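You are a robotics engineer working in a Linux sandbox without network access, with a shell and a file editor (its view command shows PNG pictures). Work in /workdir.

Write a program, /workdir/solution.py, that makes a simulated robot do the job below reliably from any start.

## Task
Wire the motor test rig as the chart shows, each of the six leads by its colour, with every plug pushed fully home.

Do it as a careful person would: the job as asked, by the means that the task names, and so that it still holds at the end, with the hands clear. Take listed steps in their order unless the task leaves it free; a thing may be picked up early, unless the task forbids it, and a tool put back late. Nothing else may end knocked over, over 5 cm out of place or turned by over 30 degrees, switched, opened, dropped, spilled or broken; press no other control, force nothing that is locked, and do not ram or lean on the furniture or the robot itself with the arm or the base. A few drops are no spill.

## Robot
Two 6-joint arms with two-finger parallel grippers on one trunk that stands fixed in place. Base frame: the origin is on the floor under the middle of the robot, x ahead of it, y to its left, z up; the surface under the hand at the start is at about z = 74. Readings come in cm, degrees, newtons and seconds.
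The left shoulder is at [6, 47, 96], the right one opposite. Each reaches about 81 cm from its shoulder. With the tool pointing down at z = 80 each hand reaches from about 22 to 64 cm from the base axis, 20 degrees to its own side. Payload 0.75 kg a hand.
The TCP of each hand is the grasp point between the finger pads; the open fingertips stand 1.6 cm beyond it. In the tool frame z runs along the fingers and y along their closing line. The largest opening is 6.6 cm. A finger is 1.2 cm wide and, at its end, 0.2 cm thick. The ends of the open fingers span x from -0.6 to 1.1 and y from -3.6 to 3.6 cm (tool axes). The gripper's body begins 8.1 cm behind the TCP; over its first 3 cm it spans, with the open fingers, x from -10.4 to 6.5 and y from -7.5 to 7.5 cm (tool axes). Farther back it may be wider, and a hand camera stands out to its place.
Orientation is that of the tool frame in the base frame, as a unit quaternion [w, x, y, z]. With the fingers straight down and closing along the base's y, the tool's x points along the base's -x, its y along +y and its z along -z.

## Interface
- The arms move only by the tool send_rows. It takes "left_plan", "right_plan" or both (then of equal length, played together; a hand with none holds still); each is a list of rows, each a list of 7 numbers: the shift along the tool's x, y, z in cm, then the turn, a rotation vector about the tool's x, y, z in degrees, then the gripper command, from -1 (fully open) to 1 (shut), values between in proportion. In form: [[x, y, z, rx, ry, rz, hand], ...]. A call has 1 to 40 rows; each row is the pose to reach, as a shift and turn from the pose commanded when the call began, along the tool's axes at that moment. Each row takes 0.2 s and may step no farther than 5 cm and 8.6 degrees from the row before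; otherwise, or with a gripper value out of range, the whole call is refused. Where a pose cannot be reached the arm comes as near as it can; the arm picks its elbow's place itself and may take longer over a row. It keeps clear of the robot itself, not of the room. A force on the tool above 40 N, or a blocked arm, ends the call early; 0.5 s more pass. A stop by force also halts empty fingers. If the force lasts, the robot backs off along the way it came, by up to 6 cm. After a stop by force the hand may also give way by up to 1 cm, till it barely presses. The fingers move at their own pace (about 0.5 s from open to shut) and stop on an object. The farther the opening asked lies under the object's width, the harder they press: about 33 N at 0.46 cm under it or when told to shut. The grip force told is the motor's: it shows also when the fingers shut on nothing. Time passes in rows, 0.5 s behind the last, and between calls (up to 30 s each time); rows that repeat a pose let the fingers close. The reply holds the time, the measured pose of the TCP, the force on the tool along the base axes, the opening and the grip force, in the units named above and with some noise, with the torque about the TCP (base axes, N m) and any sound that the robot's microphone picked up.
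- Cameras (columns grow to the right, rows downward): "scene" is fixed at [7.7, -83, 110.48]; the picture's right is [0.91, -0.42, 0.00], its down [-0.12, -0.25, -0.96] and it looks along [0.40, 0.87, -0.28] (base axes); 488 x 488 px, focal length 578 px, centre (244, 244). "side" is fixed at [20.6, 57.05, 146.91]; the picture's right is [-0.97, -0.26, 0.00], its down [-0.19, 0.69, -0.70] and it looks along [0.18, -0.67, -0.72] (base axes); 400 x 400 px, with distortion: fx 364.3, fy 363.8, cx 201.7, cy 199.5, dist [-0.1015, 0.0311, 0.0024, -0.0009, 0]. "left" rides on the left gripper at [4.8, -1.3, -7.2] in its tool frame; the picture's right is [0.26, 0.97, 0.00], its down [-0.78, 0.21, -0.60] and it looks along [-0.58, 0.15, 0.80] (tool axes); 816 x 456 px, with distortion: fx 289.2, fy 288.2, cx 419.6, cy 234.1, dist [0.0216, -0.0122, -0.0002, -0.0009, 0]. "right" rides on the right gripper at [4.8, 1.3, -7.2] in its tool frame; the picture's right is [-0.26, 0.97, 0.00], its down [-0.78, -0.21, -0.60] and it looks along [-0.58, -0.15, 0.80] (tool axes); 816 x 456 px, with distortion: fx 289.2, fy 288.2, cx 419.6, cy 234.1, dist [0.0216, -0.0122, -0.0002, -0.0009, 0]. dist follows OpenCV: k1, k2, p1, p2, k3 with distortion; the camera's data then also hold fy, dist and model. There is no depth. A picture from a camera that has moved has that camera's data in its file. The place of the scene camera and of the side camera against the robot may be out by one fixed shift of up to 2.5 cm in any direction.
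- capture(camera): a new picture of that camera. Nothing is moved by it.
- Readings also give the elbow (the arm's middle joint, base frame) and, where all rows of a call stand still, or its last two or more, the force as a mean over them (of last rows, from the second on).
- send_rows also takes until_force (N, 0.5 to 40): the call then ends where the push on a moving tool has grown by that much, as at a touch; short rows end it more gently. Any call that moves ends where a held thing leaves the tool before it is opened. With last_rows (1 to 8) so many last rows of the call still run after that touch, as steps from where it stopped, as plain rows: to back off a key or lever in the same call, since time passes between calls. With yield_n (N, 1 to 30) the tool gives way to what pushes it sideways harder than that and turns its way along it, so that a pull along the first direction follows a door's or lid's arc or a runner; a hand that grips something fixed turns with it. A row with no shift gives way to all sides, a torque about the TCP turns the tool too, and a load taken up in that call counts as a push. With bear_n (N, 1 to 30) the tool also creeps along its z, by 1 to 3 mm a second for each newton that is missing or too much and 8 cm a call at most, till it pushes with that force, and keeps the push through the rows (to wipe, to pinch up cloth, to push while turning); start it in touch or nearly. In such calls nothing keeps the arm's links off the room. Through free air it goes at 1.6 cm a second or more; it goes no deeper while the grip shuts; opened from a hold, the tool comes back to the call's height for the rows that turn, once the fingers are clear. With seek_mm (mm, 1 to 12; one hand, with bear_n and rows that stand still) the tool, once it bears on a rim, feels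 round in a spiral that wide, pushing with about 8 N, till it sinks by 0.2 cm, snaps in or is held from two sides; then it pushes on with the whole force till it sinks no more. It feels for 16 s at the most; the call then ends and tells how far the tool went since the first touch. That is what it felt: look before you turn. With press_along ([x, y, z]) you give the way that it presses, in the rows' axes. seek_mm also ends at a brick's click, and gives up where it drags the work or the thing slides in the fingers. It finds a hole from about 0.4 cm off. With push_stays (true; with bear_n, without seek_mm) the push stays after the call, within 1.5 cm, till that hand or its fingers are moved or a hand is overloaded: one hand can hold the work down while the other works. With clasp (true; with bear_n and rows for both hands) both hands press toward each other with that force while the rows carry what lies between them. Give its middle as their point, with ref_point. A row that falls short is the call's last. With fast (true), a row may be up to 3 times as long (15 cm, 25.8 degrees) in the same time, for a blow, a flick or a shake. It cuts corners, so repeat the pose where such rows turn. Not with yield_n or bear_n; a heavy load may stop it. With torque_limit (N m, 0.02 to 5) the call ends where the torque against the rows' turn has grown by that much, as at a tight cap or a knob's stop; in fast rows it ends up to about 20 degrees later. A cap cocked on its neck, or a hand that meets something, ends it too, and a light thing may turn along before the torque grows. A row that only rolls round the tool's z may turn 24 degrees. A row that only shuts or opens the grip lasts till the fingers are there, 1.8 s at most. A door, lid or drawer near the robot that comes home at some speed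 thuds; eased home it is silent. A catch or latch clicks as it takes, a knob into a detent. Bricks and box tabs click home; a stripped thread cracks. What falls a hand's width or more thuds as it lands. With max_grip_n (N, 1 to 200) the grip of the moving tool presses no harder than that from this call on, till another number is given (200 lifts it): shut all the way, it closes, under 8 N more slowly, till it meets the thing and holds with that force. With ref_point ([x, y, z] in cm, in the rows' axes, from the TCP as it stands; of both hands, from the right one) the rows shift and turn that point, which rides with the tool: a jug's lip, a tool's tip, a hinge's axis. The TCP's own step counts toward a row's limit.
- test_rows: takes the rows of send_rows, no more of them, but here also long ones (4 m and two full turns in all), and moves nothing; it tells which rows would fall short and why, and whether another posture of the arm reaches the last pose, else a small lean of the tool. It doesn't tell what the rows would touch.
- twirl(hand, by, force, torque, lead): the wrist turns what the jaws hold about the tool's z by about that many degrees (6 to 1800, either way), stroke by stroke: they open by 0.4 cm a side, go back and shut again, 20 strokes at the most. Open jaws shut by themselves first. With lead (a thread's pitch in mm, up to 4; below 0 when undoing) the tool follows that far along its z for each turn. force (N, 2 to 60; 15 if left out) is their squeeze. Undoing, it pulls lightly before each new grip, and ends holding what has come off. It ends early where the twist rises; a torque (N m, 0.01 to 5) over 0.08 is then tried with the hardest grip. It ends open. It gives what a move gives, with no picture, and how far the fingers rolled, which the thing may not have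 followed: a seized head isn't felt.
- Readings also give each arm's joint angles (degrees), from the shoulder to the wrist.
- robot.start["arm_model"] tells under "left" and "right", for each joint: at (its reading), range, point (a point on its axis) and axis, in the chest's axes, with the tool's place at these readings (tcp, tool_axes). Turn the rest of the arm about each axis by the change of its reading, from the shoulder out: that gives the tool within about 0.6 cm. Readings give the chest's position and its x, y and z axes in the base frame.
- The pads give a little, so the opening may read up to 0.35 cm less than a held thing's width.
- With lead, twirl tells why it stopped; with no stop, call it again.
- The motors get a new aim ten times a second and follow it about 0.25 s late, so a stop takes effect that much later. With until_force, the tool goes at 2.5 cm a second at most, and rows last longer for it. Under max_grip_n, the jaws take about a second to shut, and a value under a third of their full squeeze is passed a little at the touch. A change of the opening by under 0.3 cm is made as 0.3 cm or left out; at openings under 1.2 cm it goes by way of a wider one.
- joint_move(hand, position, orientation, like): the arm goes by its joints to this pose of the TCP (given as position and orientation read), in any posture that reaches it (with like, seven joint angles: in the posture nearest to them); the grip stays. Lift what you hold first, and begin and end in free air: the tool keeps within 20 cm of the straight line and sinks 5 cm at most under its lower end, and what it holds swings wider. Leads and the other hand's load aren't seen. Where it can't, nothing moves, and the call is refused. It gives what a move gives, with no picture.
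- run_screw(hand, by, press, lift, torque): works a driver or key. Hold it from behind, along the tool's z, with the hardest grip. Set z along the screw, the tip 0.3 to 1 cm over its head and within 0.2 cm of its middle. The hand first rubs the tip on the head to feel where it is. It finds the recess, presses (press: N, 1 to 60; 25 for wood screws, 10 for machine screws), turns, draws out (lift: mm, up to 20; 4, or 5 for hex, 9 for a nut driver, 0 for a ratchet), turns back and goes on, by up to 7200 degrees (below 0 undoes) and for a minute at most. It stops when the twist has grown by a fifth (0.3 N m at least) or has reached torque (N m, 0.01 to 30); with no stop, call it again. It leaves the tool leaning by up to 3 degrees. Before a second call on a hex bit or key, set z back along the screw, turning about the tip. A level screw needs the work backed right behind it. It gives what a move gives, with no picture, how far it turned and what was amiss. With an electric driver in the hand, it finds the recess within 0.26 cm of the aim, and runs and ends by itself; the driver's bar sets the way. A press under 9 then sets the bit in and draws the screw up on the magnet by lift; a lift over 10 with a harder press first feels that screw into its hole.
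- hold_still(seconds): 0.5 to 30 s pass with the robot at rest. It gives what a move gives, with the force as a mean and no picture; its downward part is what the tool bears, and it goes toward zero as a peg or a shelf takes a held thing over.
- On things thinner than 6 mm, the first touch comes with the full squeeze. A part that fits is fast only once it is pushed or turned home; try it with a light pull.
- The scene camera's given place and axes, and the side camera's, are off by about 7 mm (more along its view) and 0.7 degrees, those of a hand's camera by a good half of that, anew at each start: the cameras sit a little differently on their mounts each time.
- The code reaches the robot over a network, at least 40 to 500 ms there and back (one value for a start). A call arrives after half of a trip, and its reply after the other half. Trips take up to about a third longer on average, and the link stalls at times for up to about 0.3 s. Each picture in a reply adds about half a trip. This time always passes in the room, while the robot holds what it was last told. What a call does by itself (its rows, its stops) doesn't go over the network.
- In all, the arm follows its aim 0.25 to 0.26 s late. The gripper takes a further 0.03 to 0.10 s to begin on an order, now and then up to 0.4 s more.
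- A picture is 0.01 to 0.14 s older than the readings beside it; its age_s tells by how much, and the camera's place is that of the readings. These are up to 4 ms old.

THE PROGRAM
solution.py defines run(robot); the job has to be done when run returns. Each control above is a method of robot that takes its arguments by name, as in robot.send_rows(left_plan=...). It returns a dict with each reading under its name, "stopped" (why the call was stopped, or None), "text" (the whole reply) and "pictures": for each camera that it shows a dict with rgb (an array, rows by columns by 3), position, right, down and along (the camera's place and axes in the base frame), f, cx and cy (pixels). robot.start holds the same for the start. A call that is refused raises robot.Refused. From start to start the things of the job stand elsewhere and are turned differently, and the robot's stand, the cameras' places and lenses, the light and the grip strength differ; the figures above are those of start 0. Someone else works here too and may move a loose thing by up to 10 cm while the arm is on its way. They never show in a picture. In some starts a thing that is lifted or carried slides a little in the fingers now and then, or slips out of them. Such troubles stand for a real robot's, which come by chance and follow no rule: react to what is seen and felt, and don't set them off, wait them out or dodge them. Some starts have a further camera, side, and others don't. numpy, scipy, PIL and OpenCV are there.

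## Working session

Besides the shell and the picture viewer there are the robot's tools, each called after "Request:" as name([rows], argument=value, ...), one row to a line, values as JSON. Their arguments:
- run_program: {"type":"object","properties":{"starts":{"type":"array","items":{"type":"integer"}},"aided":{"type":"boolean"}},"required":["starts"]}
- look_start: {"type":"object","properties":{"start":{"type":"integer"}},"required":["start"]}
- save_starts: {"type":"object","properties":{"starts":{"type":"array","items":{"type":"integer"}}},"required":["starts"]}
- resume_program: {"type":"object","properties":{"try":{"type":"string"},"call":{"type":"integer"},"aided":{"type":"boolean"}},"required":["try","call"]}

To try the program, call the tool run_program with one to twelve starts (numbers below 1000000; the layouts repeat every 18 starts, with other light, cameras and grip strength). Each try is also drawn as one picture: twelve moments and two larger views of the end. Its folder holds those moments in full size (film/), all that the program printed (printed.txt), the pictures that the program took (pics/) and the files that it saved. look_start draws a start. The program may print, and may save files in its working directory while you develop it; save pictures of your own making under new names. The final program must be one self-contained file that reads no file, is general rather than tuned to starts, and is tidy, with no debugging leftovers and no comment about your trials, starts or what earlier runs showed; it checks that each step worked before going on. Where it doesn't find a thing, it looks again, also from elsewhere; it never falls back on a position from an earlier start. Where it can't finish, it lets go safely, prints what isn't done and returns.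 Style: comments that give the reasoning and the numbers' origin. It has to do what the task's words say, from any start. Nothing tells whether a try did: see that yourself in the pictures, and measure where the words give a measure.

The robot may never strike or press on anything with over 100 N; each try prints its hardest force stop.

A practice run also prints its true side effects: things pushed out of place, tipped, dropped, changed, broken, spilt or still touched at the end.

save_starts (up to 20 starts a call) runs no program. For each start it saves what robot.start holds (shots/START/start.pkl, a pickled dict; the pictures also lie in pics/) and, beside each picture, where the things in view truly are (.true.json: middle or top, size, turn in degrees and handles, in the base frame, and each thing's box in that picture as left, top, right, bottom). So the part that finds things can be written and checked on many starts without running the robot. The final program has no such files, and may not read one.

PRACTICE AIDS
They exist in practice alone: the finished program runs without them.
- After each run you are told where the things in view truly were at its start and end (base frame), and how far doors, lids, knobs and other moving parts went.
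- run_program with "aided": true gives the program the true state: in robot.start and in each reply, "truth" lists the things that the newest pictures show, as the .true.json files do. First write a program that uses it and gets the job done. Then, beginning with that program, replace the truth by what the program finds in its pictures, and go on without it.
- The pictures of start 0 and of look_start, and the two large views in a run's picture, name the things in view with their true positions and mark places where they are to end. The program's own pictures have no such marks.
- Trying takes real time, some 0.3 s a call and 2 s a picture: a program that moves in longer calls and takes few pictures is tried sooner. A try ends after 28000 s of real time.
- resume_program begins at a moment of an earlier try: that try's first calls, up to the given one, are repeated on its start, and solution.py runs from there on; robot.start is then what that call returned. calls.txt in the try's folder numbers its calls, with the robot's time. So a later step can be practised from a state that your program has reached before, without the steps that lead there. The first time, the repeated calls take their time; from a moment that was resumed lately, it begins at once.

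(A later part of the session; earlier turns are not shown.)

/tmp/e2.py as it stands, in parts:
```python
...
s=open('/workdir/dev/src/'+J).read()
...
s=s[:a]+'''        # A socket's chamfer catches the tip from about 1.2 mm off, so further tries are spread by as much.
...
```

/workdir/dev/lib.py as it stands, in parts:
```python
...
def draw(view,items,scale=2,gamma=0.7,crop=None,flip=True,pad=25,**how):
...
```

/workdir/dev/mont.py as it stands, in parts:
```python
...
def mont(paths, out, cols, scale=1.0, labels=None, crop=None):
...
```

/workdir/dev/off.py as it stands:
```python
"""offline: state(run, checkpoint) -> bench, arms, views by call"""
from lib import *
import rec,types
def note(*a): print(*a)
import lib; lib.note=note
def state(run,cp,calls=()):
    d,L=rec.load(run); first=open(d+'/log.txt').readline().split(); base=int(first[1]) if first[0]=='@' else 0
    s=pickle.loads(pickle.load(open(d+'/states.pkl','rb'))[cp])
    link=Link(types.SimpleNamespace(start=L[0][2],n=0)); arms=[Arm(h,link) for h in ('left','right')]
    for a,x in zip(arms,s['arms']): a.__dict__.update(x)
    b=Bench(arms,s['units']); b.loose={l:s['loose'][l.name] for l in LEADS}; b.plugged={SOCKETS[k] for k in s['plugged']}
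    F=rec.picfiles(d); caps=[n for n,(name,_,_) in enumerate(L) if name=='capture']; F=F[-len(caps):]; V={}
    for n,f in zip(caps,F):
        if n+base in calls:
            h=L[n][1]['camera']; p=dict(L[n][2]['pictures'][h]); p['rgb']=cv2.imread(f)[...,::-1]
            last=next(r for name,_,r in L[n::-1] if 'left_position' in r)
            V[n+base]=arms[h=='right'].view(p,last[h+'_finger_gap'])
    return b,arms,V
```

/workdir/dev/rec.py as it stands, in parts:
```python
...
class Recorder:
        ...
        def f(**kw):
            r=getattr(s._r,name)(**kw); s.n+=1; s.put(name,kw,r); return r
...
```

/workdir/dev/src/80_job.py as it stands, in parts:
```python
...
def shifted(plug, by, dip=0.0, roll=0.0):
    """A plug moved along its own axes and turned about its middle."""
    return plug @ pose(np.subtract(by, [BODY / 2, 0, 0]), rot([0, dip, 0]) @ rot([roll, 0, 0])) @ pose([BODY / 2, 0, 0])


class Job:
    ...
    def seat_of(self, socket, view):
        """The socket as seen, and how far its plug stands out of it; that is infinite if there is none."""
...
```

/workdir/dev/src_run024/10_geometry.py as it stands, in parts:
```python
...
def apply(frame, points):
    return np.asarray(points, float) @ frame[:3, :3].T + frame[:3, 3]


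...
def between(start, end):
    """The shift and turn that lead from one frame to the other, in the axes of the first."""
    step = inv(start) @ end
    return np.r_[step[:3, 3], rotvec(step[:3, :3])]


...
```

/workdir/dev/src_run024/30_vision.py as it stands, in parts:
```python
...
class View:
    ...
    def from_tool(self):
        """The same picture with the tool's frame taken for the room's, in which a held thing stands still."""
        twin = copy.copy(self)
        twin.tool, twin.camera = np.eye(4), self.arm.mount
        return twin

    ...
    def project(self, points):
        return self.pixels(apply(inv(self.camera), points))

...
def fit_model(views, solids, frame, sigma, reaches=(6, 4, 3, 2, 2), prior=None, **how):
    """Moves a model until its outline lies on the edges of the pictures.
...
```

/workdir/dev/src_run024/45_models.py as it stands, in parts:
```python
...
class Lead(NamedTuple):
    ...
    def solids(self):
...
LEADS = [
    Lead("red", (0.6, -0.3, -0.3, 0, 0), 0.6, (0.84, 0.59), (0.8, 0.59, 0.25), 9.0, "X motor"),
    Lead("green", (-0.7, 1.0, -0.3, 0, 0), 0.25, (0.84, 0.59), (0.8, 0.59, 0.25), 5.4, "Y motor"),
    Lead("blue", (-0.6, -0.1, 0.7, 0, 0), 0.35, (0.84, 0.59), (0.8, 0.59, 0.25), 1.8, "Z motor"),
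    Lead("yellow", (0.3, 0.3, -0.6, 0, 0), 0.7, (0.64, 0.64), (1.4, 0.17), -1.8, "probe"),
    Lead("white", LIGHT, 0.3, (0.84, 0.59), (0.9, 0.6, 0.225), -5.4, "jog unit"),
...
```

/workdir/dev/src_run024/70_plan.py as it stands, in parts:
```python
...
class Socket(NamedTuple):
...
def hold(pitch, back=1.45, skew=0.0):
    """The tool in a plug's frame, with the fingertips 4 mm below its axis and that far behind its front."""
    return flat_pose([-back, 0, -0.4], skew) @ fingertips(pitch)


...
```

View /workdir/v/a.png

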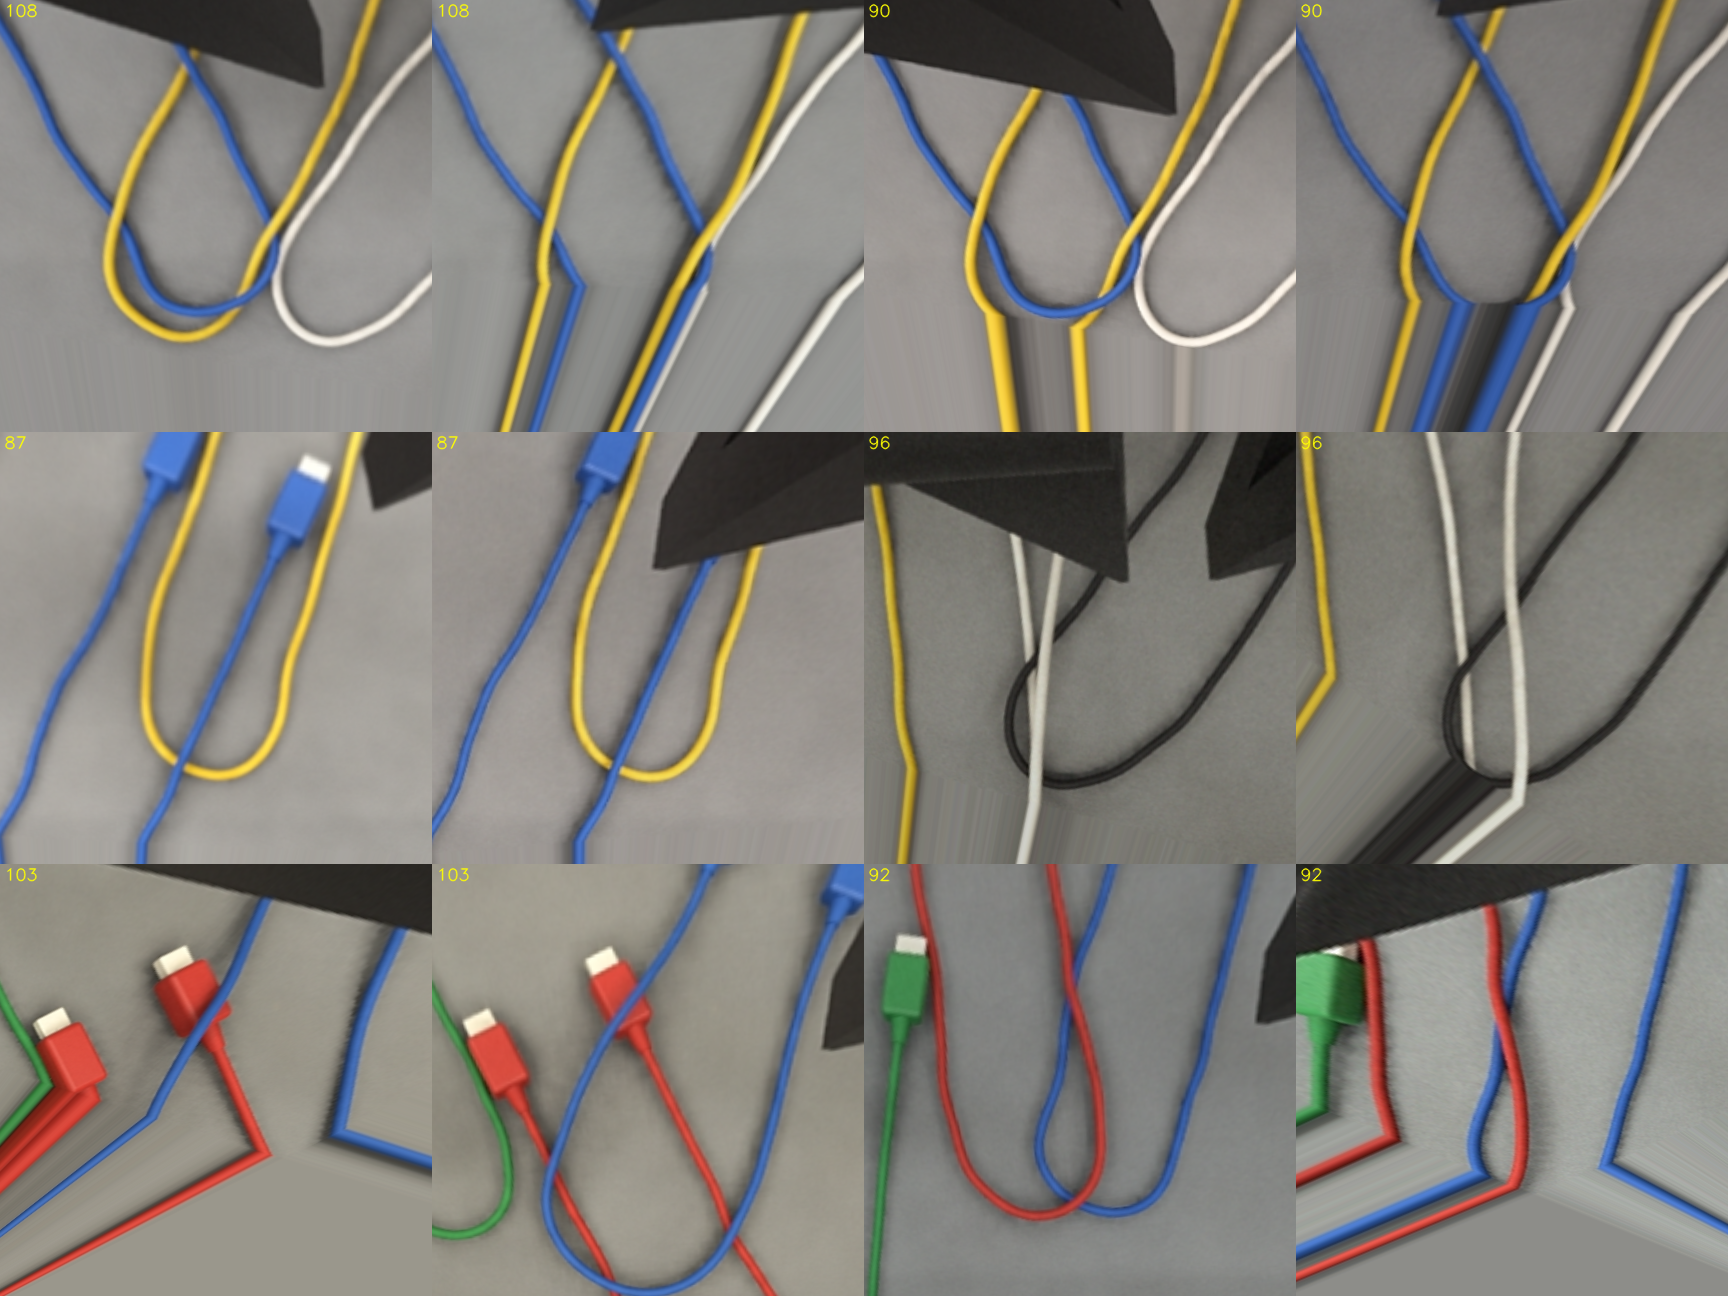

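```bash
cd /workdir/dev; export OMP_NUM_THREADS=1; grep -n -B1 "in hand again 0.73" /workdir/runs/024_start101/log.txt; grep -n -B1 "in hand again 0.69" /workdir/runs/024_start96/log.txt; cat > ih2.py <<'E'
from off import *
import re
ims=[];lab=[]
for run,cp,key in (('024_start101',253,'again 0.73'),('024_start96',1085,'again 0.69')):
    t=open(f'/workdir/runs/{run}/log.txt').read().split('\n'); i=next(k for k,l in enumerate(t) if key in l); call=int(t[i-1].split()[-1]); lead=LEADS[4]
    b,arms,V=state(run,cp,[call-2,call]); W=[v.from_tool() for v in V.values()]; prior=inv(hold(30))
    starts=[shifted(prior,[x,0,z],dip) for x in (-0.6,0,0.6) for z in (-0.5,0,0.3) for dip in (-20,0,20)]
    fits=sorted([fit_model(W,lead.solids(),s,[0.3,0.05,0.3,1,10,1],(10,6,4,2,2)) for s in starts],key=lambda f:-f.share)
    print([(round(f.share,2),f.count,between(prior,f.frame)[[0,2,4]].round(2).tolist()) for f in fits[:14]])
    near=min(fits,key=lambda f:abs(between(prior,f.frame)[4])+10*norm(between(prior,f.frame)[:3]))
    for w in W:
        u=w.project(apply(prior,[[-1,0,0]]))[0]; crop=(u[0]-65,u[1]-65,u[0]+65,u[1]+65)
        ims.append(draw(w,[(lead.solids(),fits[0].frame),(lead.solids(),near.frame)],scale=3,crop=crop)); lab.append(run[9:])
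for run,cp,name,u in (('024_start108',394,'black','supply'),('024_start108',394,'black','driver'),('024_start103',None,'black','driver'),('021_start78',None,'black','supply')):
    for l in open(f'/workdir/runs/{run}/log.txt'):
        if l.startswith('@'): cp=int(l.split()[1])
        m=re.match(r'  seated (\w+) ([\w ]+?) ([\d.]+) (\d+) \[(.*)\] (\d+)',l)
        if m and m[1]==name and m[2]==u: break
    call=int(m[6]); b,arms,V=state(run,cp,[call]); v=V[call]; s=Socket(LEADS[5],u); job=Job.__new__(Job); job.bench=b; job.link=arms[0].link; lib.note=lambda *a:None
    home,out=job.seat_of(s,v); p=v.project(apply(home,[[-1,0,0]]))[0]; body,_,*tail=s.lead.solids()
    ims.append(draw(v,[([body,*tail],home)],scale=3,crop=(p[0]-65,p[1]-65,p[0]+65,p[1]+65))); lab.append(f'{run[9:]} {u} {m[3]}')
mont(ims,'/workdir/v/b.png',4,1.0,labels=lab)
E
python ih2.py
```

```text
167-  in hand 0.61 108 [-0.    0.   -0.04 -0.06 -0.53 -0.33] 1.6 268
168:  in hand again 0.73 58 [ 0.54 -0.01 -0.28 -0.1  17.22  0.02]
302-  in hand 0.54 116 [ 0.08  0.01 -0.05 -0.1   1.89 -0.94] 1.59 1103
303:  in hand again 0.69 64 [ 0.64  0.01 -0.32 -0.01 17.61 -0.15]
[(0.75, 58, [0.47, -0.44, 21.17]), (0.71, 64, [0.45, -0.43, 21.44]), (0.68, 118, [-0.37, 0.05, 6.99]), (0.67, 118, [-0.37, 0.05, 6.93]), (0.66, 72, [0.1, -0.27, 23.24]), (0.65, 114, [0.01, -0.1, 2.05]), (0.64, 110, [0.04, -0.11, 1.7]), (0.62, 104, [0.01, -0.18, 4.42]), (0.61, 108, [-0.07, -0.15, 3.66]), (0.6, 106, [-0.03, -0.18, 3.4]), (0.58, 102, [0.07, -0.22, 4.11]), (0.48, 50, [0.76, -0.55, 14.48]), (0.43, 130, [-0.08, 0.3, -4.87]), (0.4, 136, [-0.05, 0.37, -11.51])]
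[(0.7, 122, [-0.04, 0.06, 0.41]), (0.69, 64, [0.48, -0.37, 21.21]), (0.68, 120, [-0.01, 0.04, 0.03]), (0.67, 60, [0.61, -0.44, 20.43]), (0.66, 124, [-0.02, 0.05, -0.52]), (0.66, 120, [-0.01, 0.05, -0.56]), (0.66, 120, [0.02, 0.04, -0.83]), (0.62, 114, [-0.29, 0.09, 7.26]), (0.54, 114, [-0.07, -0.06, 6.0]), (0.49, 108, [0.13, -0.2, 4.29]), (0.46, 110, [0.08, -0.22, 0.59]), (0.46, 76, [0.04, -0.11, 19.19]), (0.45, 110, [0.08, -0.23, 0.12]), (0.44, 124, [0.23, 0.02, -13.47])]
```

View /workdir/v/b.png

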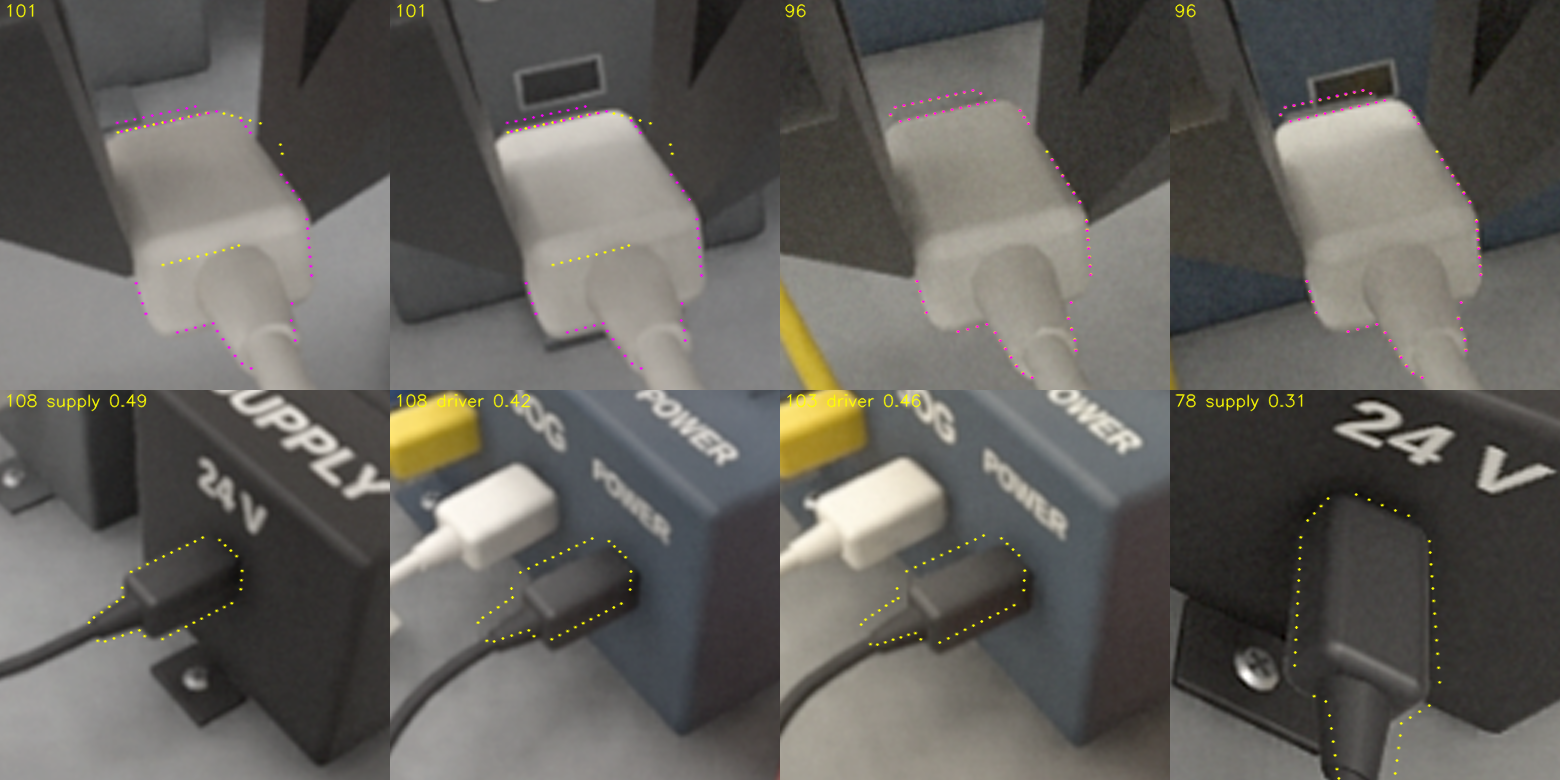

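```bash
cd /workdir/dev; wc -l src/*; cat src/80_job.py
```

```text
   23 src/00_head.py
   49 src/10_geometry.py
   61 src/20_arm.py
  200 src/30_vision.py
  106 src/40_hand.py
   66 src/45_models.py
  200 src/50_motion.py
   28 src/55_survey.py
  212 src/60_find.py
  318 src/70_plan.py
  432 src/80_job.py
 1695 total
# ------------------------------------------------------------------ the job

# A plug that is fully home is measured within 0.7 mm of its socket's face. A cable that brushes it can make it
# creep out by a millimetre or two, though it stays behind its catch.
SNUG, LOOSE = 0.08, 0.2
# The opening reads 0 with nothing between the pads, and 0.6 mm or more with a cable.
EMPTY = 0.03
# The wider a lead's span, the later its turn: its cable then comes to lie on other cables and not on loose plugs.
# Each side of the driver is worked on by itself.
ORDER = sorted(LEADS, key=lambda lead: (lead.port < 0, abs(ROW[lead.device] - lead.port)))


def squared(held):
    """A plug's pose in the tool's frame once the jaws have centred it and set two faces against the pads."""
    ahead = unit(held[:3, 0] * [1, 0, 1])
    across = np.array([0, np.sign(held[1, 1]), 0])
    return pose(middle_of(held) * [1, 0, 1], np.c_[ahead, across, np.cross(ahead, across)]) @ pose([BODY / 2, 0, 0])


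def shifted(plug, by, dip=0.0, roll=0.0):
    """A plug moved along its own axes and turned about its middle."""
    return plug @ pose(np.subtract(by, [BODY / 2, 0, 0]), rot([0, dip, 0]) @ rot([roll, 0, 0])) @ pose([BODY / 2, 0, 0])


class Job:
    def __init__(self, robot):
        self.link = Link(robot)
        self.arms = [Arm("left", self.link), Arm("right", self.link)]
        self.working = self.bench = None

    # ---- getting about

    def use(self, arm):
        """The arms share the middle of the table, so only one is out at a time."""
        if self.working not in (None, arm):
            self.travel(self.working, parked(self.working), gap=6.6)
        self.working = arm

    def travel(self, arm, target, gap=None, height=8.0):
        """Goes up, across and down, above the plugs that are in their sockets."""
        def above(tool):
            return raised(tool, max(0, self.bench.table + height - tool[2, 3]))

        if above(arm.tool)[2, 3] > arm.tool[2, 3] + 1 and not arm.move(above(arm.tool)):
            return False
        if arm.astray:
            arm.restate()
        return arm.move(*arm.swing(arm.tool, above(target)), target, gap=gap)

    def descend(self, arm, site, pitch, opening, height=1.4):
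        """Lowers the fingertips on to a level frame, after lining up at a height; tells whether they got there."""
        downward = pose(rotation=rot([0, 90, 0]))
        rail = Rail(arm, raised(site, height) @ downward, inv(fingertips(pitch)) @ downward)
        arm.grip = 1 - opening / 3.3
        # Stopping half a centimetre short means that a finger has landed on something.
        return rail.line_up((0, 0), 0.1) and rail.press(height) and rail.tip[0] > height - 0.5

    # ---- looking

    def survey(self):
        """Calibrates both arms and finds the rig and the plugs; tells whether that worked."""
        left, right = self.arms
        right.move(parked(right))
        views = []
        for shift in ((0, 0, 0), (-3, 3, 2), (-1, -3, 4)):
            fresh = [look_round(arm, shift) for arm in self.arms]
            views += sum(fresh, [])
            mounted = [calibrate_mount(arm, own[:4]) for arm, own in zip(self.arms, fresh)]
            # Well calibrated rays meet within about a third of a pixel.
            units = all(mounted) and calibrate_joints(self.arms, views) < 0.7 and find_rig(views)
            note("survey", mounted, units and units["driver"][:3, 3], left.offsets, right.offsets)
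            if units:
                self.bench = Bench(self.arms, units)
                self.bench.chart(views)
                self.bench.loose = {lead: [fit.frame for fit in self.bench.map.plugs(lead)] for lead in LEADS}
                return True
        return False

    def look_down(self, place):
        """A picture from above a place on the table or, where the arms are too short for that, from straight behind it."""
        # Any farther forward, the gripper's body would come near the chart.
        x, y = np.clip(place[0], 26, self.bench.row[0, 3] - 6), np.clip(place[1], -70, 70)
        options = [(back + 4 * (arm is not self.working), arm, tool_pose([x - back, y, self.bench.table + 13], 0, 3 * back - 12))
                   for arm in self.arms for back in range(14)]
        _, arm, target = min(options, key=lambda option: option[0] + 100 * max(0, 3 - option[1].slack(option[2])))
        self.use(arm)
        self.travel(arm, target, gap=6.6)
        return arm.look()

    def refind(self, lead):
        """Looks for a lead's loose plugs, first where they last lay and then ever farther from there."""
        bench, missing = self.bench, len(self.bench.open_sockets(lead))
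        places = [middle_of(plug) for plug in bench.loose[lead]] or [apply(bench.row, [-12, 2.5 * lead.port, 0])]
        last = np.mean(places, axis=0)
        if norm(places[0] - last) < 5:
            places = [last]
        sweep = [apply(bench.row, [depth, along, 0]) for along in range(-40, 41, 10) for depth in (-7, -15, -23)]
        sweep = sorted(sweep, key=lambda place: norm(place - last))
        views, found = {}, []
        for place in places + sweep:
            views[self.look_down(place)] = place
            if len(views) >= len(places):
                bench.chart(list(views)[-4:])
                found = [fit.frame for fit in bench.map.plugs(lead, missing)]
                if len(found) == missing or found and len(views) >= len(places) + 2:
                    break

        # What lies in the way is judged from nearly straight above, where height does not shift it sideways.
        def off_aim(view, plug):
            return np.abs((views[view] - middle_of(plug))[:2] / [6, 3.2]).max()

        for plug in found:
            if all(off_aim(view, plug) > 1 for view in views):
                views[self.look_down(middle_of(plug))] = middle_of(plug)
        if found:
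            bench.chart(list(dict.fromkeys(min(views, key=lambda view: off_aim(view, plug)) for plug in found)))
        bench.loose[lead] = found
        note("  refind", lead.name, len(views), [(middle_of(f), round(heading_of(f)), round(roll_of(f))) for f in found])

    def close_look(self, arm, grasp):
        """The plug as seen from just above it, or None; it may have been moved meanwhile, or lie tilted."""
        view, fits = arm.look(), []
        for x, z, roll in itertools.product((0, -0.5, 0.5), (0, 0.4), (0, -25, 25)):
            # Tilted, a plug rests on its nose or its tail, with its middle higher.
            starts = [raised(shifted(grasp.plug, [x, 0, 0], dip, roll), z + abs(dip) / 45) for dip in (0, -12, 15)]
            fits += [fit_model([view], grasp.lead.solids(), start, [0.4, 0.4, 0.2, 5, 5, 6], (14, 9, 5, 3, 2))
                     for start in starts]
            best = max(fits, key=lambda fit: fit.share - abs(dip_of(fit.frame)) / 200)
            if best.share > 0.55:
                break
        note("  hover", (x, z, roll), round(best.share, 2), round(dip_of(best.frame)), between(grasp.plug, best.frame), self.link.robot.n)
        return best.frame if best.share > 0.5 else None

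    def in_hand(self, views, lead, held):
        """The plug's pose in the tool's frame as some pictures show it, or None."""
        views, prior, reaches = [view.from_tool() for view in views], squared(held), (10, 6, 4, 2, 2)
        best = fit_model(views, lead.solids(), prior, [0.15, 0.05, 0.15, 1, 4, 1], reaches)
        note("  in hand", round(best.share, 2), best.count, between(prior, best.frame), views[0].gap, self.link.robot.n)
        if best.share < 0.63:
            # It may have slid or swung between the pads; another pose has to fit clearly better to be believed.
            starts = [shifted(prior, [x, 0, z], dip) for x in (-0.6, 0, 0.6) for z in (-0.5, 0, 0.3) for dip in (-20, 0, 20)]
            fits = [fit_model(views, lead.solids(), start, [0.3, 0.05, 0.3, 1, 10, 1], reaches) for start in starts]
            best = max([best] + [fit for fit in fits if fit.share > best.share + 0.1], key=lambda fit: fit.share)
            note("  in hand again", round(best.share, 2), best.count, between(prior, best.frame))
        return best.frame if best.share > 0.4 else None

    def fit_socket(self, socket, views, plug_in):
        """The socket as some pictures show it; taken from the posture in which it is entered, the arm's errors cancel."""
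        frame = self.bench.units[socket.unit]
        parts = UNITS[socket.unit] + placed(self.bench.plugged_parts(socket), inv(frame))
        hidden = {view: placed(socket.lead.solids(), inv(frame) @ plug_in(view)) for view in views}
        fit = fit_model(views, lambda view: parts + hidden[view], frame, [0.2, 0.2, 0.15, 0.4, 0.4, 0.5], (8, 5, 3, 2, 2))
        note("  socket", round(fit.share, 2), fit.count, between(frame, fit.frame))
        return socket.frame({socket.unit: fit.frame})

    def look_along(self, socket):
        """A picture of a socket from above and along the row, in which a plug stands out against the table."""
        home = socket.frame(self.bench.units)
        arms = sorted(self.arms, key=lambda arm: norm(arm.shoulder - home[:3, 3]))
        targets = [(arm, home @ tool_pose([-5.5, 7 * arm.side, 6.5], -70 * arm.side, pitch))
                   for pitch in (0, 10, 20, 30) for arm in arms]
        arm, target = next((pair for pair in targets if within_reach(*pair)), targets[0])
        self.use(arm)
        self.travel(arm, target, gap=6.6)
        return arm.look()

    def seat_of(self, socket, view):
        """The socket as seen, and how far its plug stands out of it; that is infinite if there is none."""
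        lead, expected = socket.lead, socket.frame(self.bench.units)
        home = self.fit_socket(socket, [view], lambda view: expected)
        body, _, *tail = lead.solids()
        parts = [body, *tail] + placed(self.bench.plugged_parts(socket), inv(home))
        sigma = [0.3, 0.06, 0.06, 3 if len(lead.tip) == 3 else 20, 3, 3]
        fits = [fit_model([view], parts, home @ pose([-out, 0, 0]), sigma, (6, 4, 3, 2))
                for out in np.arange(0, lead.tip[0], 0.3)]
        best = max(fits, key=lambda fit: fit.share)
        note("  seated", lead.name, socket.unit, round(best.share, 2), best.count, between(home, best.frame), self.link.robot.n)
        # A plug shows on half of its outline or more, and an empty socket matches up to a sixth of it.
        return home, -between(home, best.frame)[0] if best.share > 0.35 else np.inf

    # ---- handling

    def pick(self, way):
        """Takes a plug just off the table; gives the way as it was taken and the plug's pose in the tool's frame."""
        arm, bench, grasp, lead = way.arm, self.bench, way.grasp, way.grasp.lead
        self.use(arm)
        arrived = self.travel(arm, raised(grasp.site, 3.5) @ fingertips(way.pitch), grasp.opening + 0.6 if grasp.by_body else 4.0)
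        plug = None if not arrived else self.close_look(arm, grasp) if grasp.back < DANGLING else grasp.plug
        if plug is None:
            return way, None
        site = pose((middle_of(plug) - middle_of(grasp.plug)) * [1, 1, 0]) @ grasp.site
        if grasp.by_body and abs(dip_of(plug)) > 6:
            site = raised(site, max(0, middle_of(plug)[2] - 0.7 - site[2, 3]))
        if abs(dip_of(plug) - bench.dips[lead]) > 6:
            bench.dips[lead] = round(dip_of(plug))
            if way.socket:
                way = bench.direct([grasp._replace(site=site)], way.socket)
                note("  tilted", way and way.pitch)
                if way is None or way.arm is not arm or not arm.move(raised(site, 3.5) @ fingertips(way.pitch)):
                    return way, None
        # The pads give by 0.5 to 1.1 mm on a plug, and by less if a cable is caught beside it.
        low, high = (2 * lead.body[0] - 0.3, 2 * lead.body[0] - 0.04) if grasp.by_body else (EMPTY, 0.75)
        if grasp.by_body and on_its_side(grasp.plug, lead):
            low = 2 * lead.body[1] - 0.3
        if self.descend(arm, site, way.pitch, grasp.opening):
            arm.set_gap(0)
        note("  shut", arm.gap, self.link.reply[arm.hand + "_wrist_force"])
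        if not low < arm.gap < high:
            self.let_go(arm, grasp.opening)
            return way, None
        held = inv(arm.tool) @ plug
        if grasp.draw:
            arm.move(grasp.drawn @ arm.tool, stride=1.0, free=False)
        return way, held

    def let_go(self, arm, opening):
        arm.set_gap(opening)
        arm.move(pose([-0.4, 0, 3]) @ arm.tool)

    def lay_down(self, way, site):
        """Carries what is held to a place, with the fingertips a little higher than they were when taking it."""
        arm, hand = way.arm, fingertips(way.pitch)
        # A plug that dangles from its cable would fold under it, unless the hand draws back as it sinks.
        dangling = max(0, way.grasp.back - BODY - RELIEF)
        start = site @ pose([dangling, 0, 1.5 + 1.2 * dangling])
        if self.travel(arm, start @ hand, height=max(7, way.grasp.back + 1)) and arm.gap > EMPTY:
            arm.move(raised(site, 0.15) @ hand, stride=2.0, free=False)
        self.let_go(arm, way.grasp.opening + 0.3)

    def move_aside(self, way):
        if way.spot is None:
            self.let_go(way.arm, way.grasp.opening)
            return
        site = way.spot @ pose([-way.grasp.back, 0, 0])
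        self.lay_down(way, raised(site, way.grasp.site[2, 3] - site[2, 3]))
        plugs = self.bench.loose[way.grasp.lead]
        plugs[:] = [way.spot if plug is way.grasp.plug else plug for plug in plugs]

    def topple(self, lead, plug):
        """Tips a plug that stands on its narrow side over, by brushing across its top."""
        bench, way = self.bench, np.sign(roll_of(plug)) * (1 if abs(roll_of(plug)) < 75 else self.bench.chance.choice([1, -1]))
        # The fingertips pass above a plug that lies flat.
        site = flat_pose([*middle_of(plug)[:2], bench.table + 2 * lead.body[1] + 0.05], heading_of(plug))
        for pitch, arm in itertools.product((10, 20, 30, 40), self.arms):
            start, end = (site @ pose([0, side * way, 0]) for side in (-1.4, 1.8))
            if all(bench.can_reach(arm, frame @ fingertips(pitch), 0) for frame in (start, end)):
                self.use(arm)
                if self.travel(arm, raised(start, 3) @ fingertips(pitch), gap=0) and self.descend(arm, start, pitch, 0, 0.8):
                    arm.move(end @ fingertips(pitch), stride=0.5, free=False)
                note("  topple", arm.hand, pitch, way, between(end @ fingertips(pitch), arm.tool))
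                return

    def sight(self, way, held):
        """Carries the held plug up to its socket and measures both; gives the rail between them, or None."""
        arm, socket, lead = way.arm, way.socket, way.socket.lead
        rail = Rail(arm, socket.frame(self.bench.units), held, lead.tip[0])
        # A plug that slides in the fingers or slips out of them stops the arm on the way.
        if not any(arm.gap > lead.body[0] and self.travel(arm, lookout(rail.tool(rail.length))) for _ in range(2)):
            note("  lost", arm.gap)
            return None
        # A dark plug shows best against the table and a light one against the casing. With the hand
        # a little to the camera's side, the socket shows between the fingers.
        views = [arm.look()]
        if not arm.move(rail.tool(-2.5, (-0.6 * arm.side, 0.8))):
            return None
        views.append(arm.look())
        rail.held = self.in_hand(views, lead, held)
        if rail.held is None:
            return None
        end = rail.tool(rail.length - 0.1)
        if not (within_reach(arm, end, care=0.5) and clear_of_rig(end, self.bench.row, 2) and arm.move(rail.tool(-0.9))):
            note("  awkward", arm.slack(end), arm.inverse(end), clear_of_rig(end, self.bench.row, 2))
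            return None
        views.append(arm.look())
        fit = fit_model([view.from_tool() for view in views], lead.solids(), rail.held, [0.1, 0.05, 0.1, 1, 3, 1], (4, 3, 2, 2))
        note("  in hand all", round(fit.share, 2), fit.count, between(rail.held, fit.frame))
        rail.held = fit.frame
        rail.home = self.fit_socket(socket, views[1:], lambda view: view.tool @ rail.held)
        return rail

    def insert(self, way, held):
        """Brings the held plug into its socket; tells whether it stays there."""
        # A socket's chamfer catches the tip from about 1.2 mm off, so further tries are spread by as much.
        # A push beside the socket swings the plug between the pads, so it is measured anew each time.
        for aside in ((0, 0), (0, 0.1), (0, -0.12), (0.15, 0.05), (-0.15, 0.05)):
            rail = self.sight(way, squared(held))
            if rail is None:
                return False
            note("  aim", aside)
            if rail.line_up(aside, (0.2, 0.05, 0.05)) and rail.push_home() or not rail.withdraw():
                return True
            held = rail.held
        return False

    def plug_in(self, way, held):
        arm, bench, lead = way.arm, self.bench, way.socket.lead
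        others = [plug for plug in bench.loose[lead] if plug is not way.grasp.plug]
        if self.insert(way, held):
            self.let_go(arm, 2 * lead.body[0] + 0.9)
            bench.plugged.add(way.socket)
            bench.loose[lead] = others
            return True
        if arm.gap < EMPTY:
            # It has slipped out, and lies somewhere below the hand.
            bench.loose[lead] = others + [flat_pose([*arm.tool[:2, 3], bench.table], 0)]
            self.let_go(arm, way.grasp.opening)
        else:
            arm.move(pose(-1.5 * bench.row[:3, 0]) @ arm.tool)
            self.lay_down(way, way.grasp.site @ flat_pose((0, 0, 0), -way.grasp.skew))
        return False

    def plan(self, lead):
        """The next way for a lead, after a look at what the first pictures have left out, or None."""
        bench = self.bench
        way = bench.next_way(lead)
        if way is None or way.grasp.risk > 0.5:
            # The fingers may have hidden the cable.
            places = [apply(plug, [-8, side, 0]) for plug in bench.loose[lead] for side in (4, -4)]
        elif way.spot is not None and norm(way.spot[:2, 3] - way.grasp.plug[:2, 3]) > 7:
            places = [middle_of(way.spot)]
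        else:
            return way
        bench.chart(bench.map.views + [self.look_down(place) for place in places])
        way = bench.next_way(lead)
        if way is None or way.grasp.risk > 0.5:
            way = min(filter(None, [way, self.plan_haul(lead)]), key=lambda way: way.cost, default=None)
        return way

    def plan_haul(self, lead):
        """Looks for a piece of a lead's cable that lies free, and then again from straight above it."""
        bench = self.bench
        low, high = sorted([lead.port, ROW[lead.device]])
        places = [apply(bench.row, [-12, along, 0]) for along in np.arange(low - 4, high + 9, 8)]
        bench.chart(bench.map.views + [self.look_down(place) for place in places])
        way = bench.haul(lead)
        if way is None:
            return None
        bench.chart([self.look_down(way.grasp.site[:3, 3])])
        return bench.haul(lead, near=way.grasp.site[:3, 3])

    def wire(self, lead, patient):
        """Works on a lead until both its plugs are in, for at most eight attempts."""
        bench = self.bench
        for attempt in range(8):
            if not bench.open_sockets(lead):
                return
            checkpoint(self)
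            self.refind(lead)
            tipped = [plug for plug in bench.loose[lead] if on_its_side(plug, lead)]
            # A lead that lies across its neighbour is twisted by it, and falls flat once that has been moved.
            if patient and (not bench.loose[lead] or tipped and attempt == 0):
                return
            way = self.plan(lead)
            if tipped and (way is None or way.socket is None) and attempt % 3 < 2:
                self.topple(lead, tipped[0])
                continue
            if way is None:
                note("NO WAY", lead.name)
                return
            note(lead.name, "->", way.socket.unit if way.socket else "TUG" if way.spot is None else "", way.arm.hand, way.pitch, "back", way.grasp.back, f"skew{way.grasp.skew:.0f}" * bool(way.grasp.skew), "open", round(way.grasp.opening, 1), "risk", round(way.grasp.risk, 2), "covered" * bool(way.grasp.draw) + "SKIM" * way.grasp.skims, "" if way.spot is None else f"STAGE {way.spot[:2, 3]} {heading_of(way.spot):.0f}", "t", self.link.reply["time_s"], "call", self.link.robot.n)
            grasp = way.grasp
            way, held = self.pick(way)
            if held is None:
                note("  FAILED pick")
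                bench.failed_grasps.append(grasp)
                bench.setbacks[lead] += 1
            elif way.socket is None:
                self.move_aside(way)
                bench.moves[lead] += 1
            elif self.plug_in(way, held):
                bench.setbacks[lead] = bench.moves[lead] = bench.dips[lead] = 0
            else:
                note("  FAILED insert")
                bench.setbacks[lead] += 1

    def reseat(self, socket, out):
        """Takes hold of a plug that stands out of its socket, and pushes it home."""
        lead, home = socket.lead, socket.frame(self.bench.units)
        opening, behind = 2 * lead.body[0] + 0.9, pose([-out, 0, 0])
        for _, arm, pitch in sorted(self.bench.givers(socket), key=lambda giver: giver[0])[:1]:
            self.use(arm)
            if not self.travel(arm, raised(home, 3.5) @ behind @ hold(pitch), opening + 0.6):
                return
            # Measured again from here, where the arm's errors are the same as in the grasp.
            home, _ = self.seat_of(socket, arm.look())
            if self.descend(arm, home @ behind @ pose([-1.45, 0, -0.4]), pitch, opening):
                arm.set_gap(0)
                note("  reseat", lead.name, socket.unit, arm.gap)
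                # A plug that is still behind its catch has only friction to overcome, and will not snap.
                rail = Rail(arm, home, inv(arm.tool) @ home @ behind, lead.tip[0])
                rail.push_home(FORCES if out > LOOSE else FORCES[:1])
            self.let_go(arm, opening)

    def inspect(self):
        """How far each plug stands out of its socket; the work on one lead may have loosened another."""
        bench = self.bench
        sockets = sorted(SOCKETS, key=lambda socket: socket.frame(bench.units)[1, 3])
        outs = {socket: self.seat_of(socket, self.look_along(socket))[1] for socket in sockets}
        bench.plugged = {socket for socket in sockets if outs[socket] < np.inf}
        return outs

    def wire_all(self):
        """Works until a look at all sockets finds nothing to do; gives those whose plugs are not home."""
        for lead in ORDER:
            self.wire(lead, patient=True)
        pushes = Counter()
        for _ in range(5):
            for lead in ORDER:
                self.wire(lead, patient=False)
            checkpoint(self)
            outs = self.inspect()
            # Where a taut cable keeps drawing a plug back against its catch, more pushing gains nothing.
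            amiss = [socket for socket, out in outs.items() if out > min(SNUG + 0.04 * pushes[socket], LOOSE)]
            if not amiss:
                return []
            for socket in amiss:
                if socket in self.bench.plugged:
                    self.reseat(socket, outs[socket])
            pushes.update(amiss)
        return [socket for socket, out in self.inspect().items() if out > LOOSE]


def run(robot):
    job = Job(robot)
    if not (restore(job) or job.survey()):
        print("Not done: the rig could not be made out, so no lead was touched.")
        return
    faults = job.wire_all()
    job.use(None)
    for socket in faults:
        print(f"Not done: the {socket.lead.name} lead is not fully home in the {socket.unit}.")
    note("OPEN", [(socket.lead.name, socket.unit) for socket in faults], "t", job.link.reply["time_s"], "call", robot.n)
```

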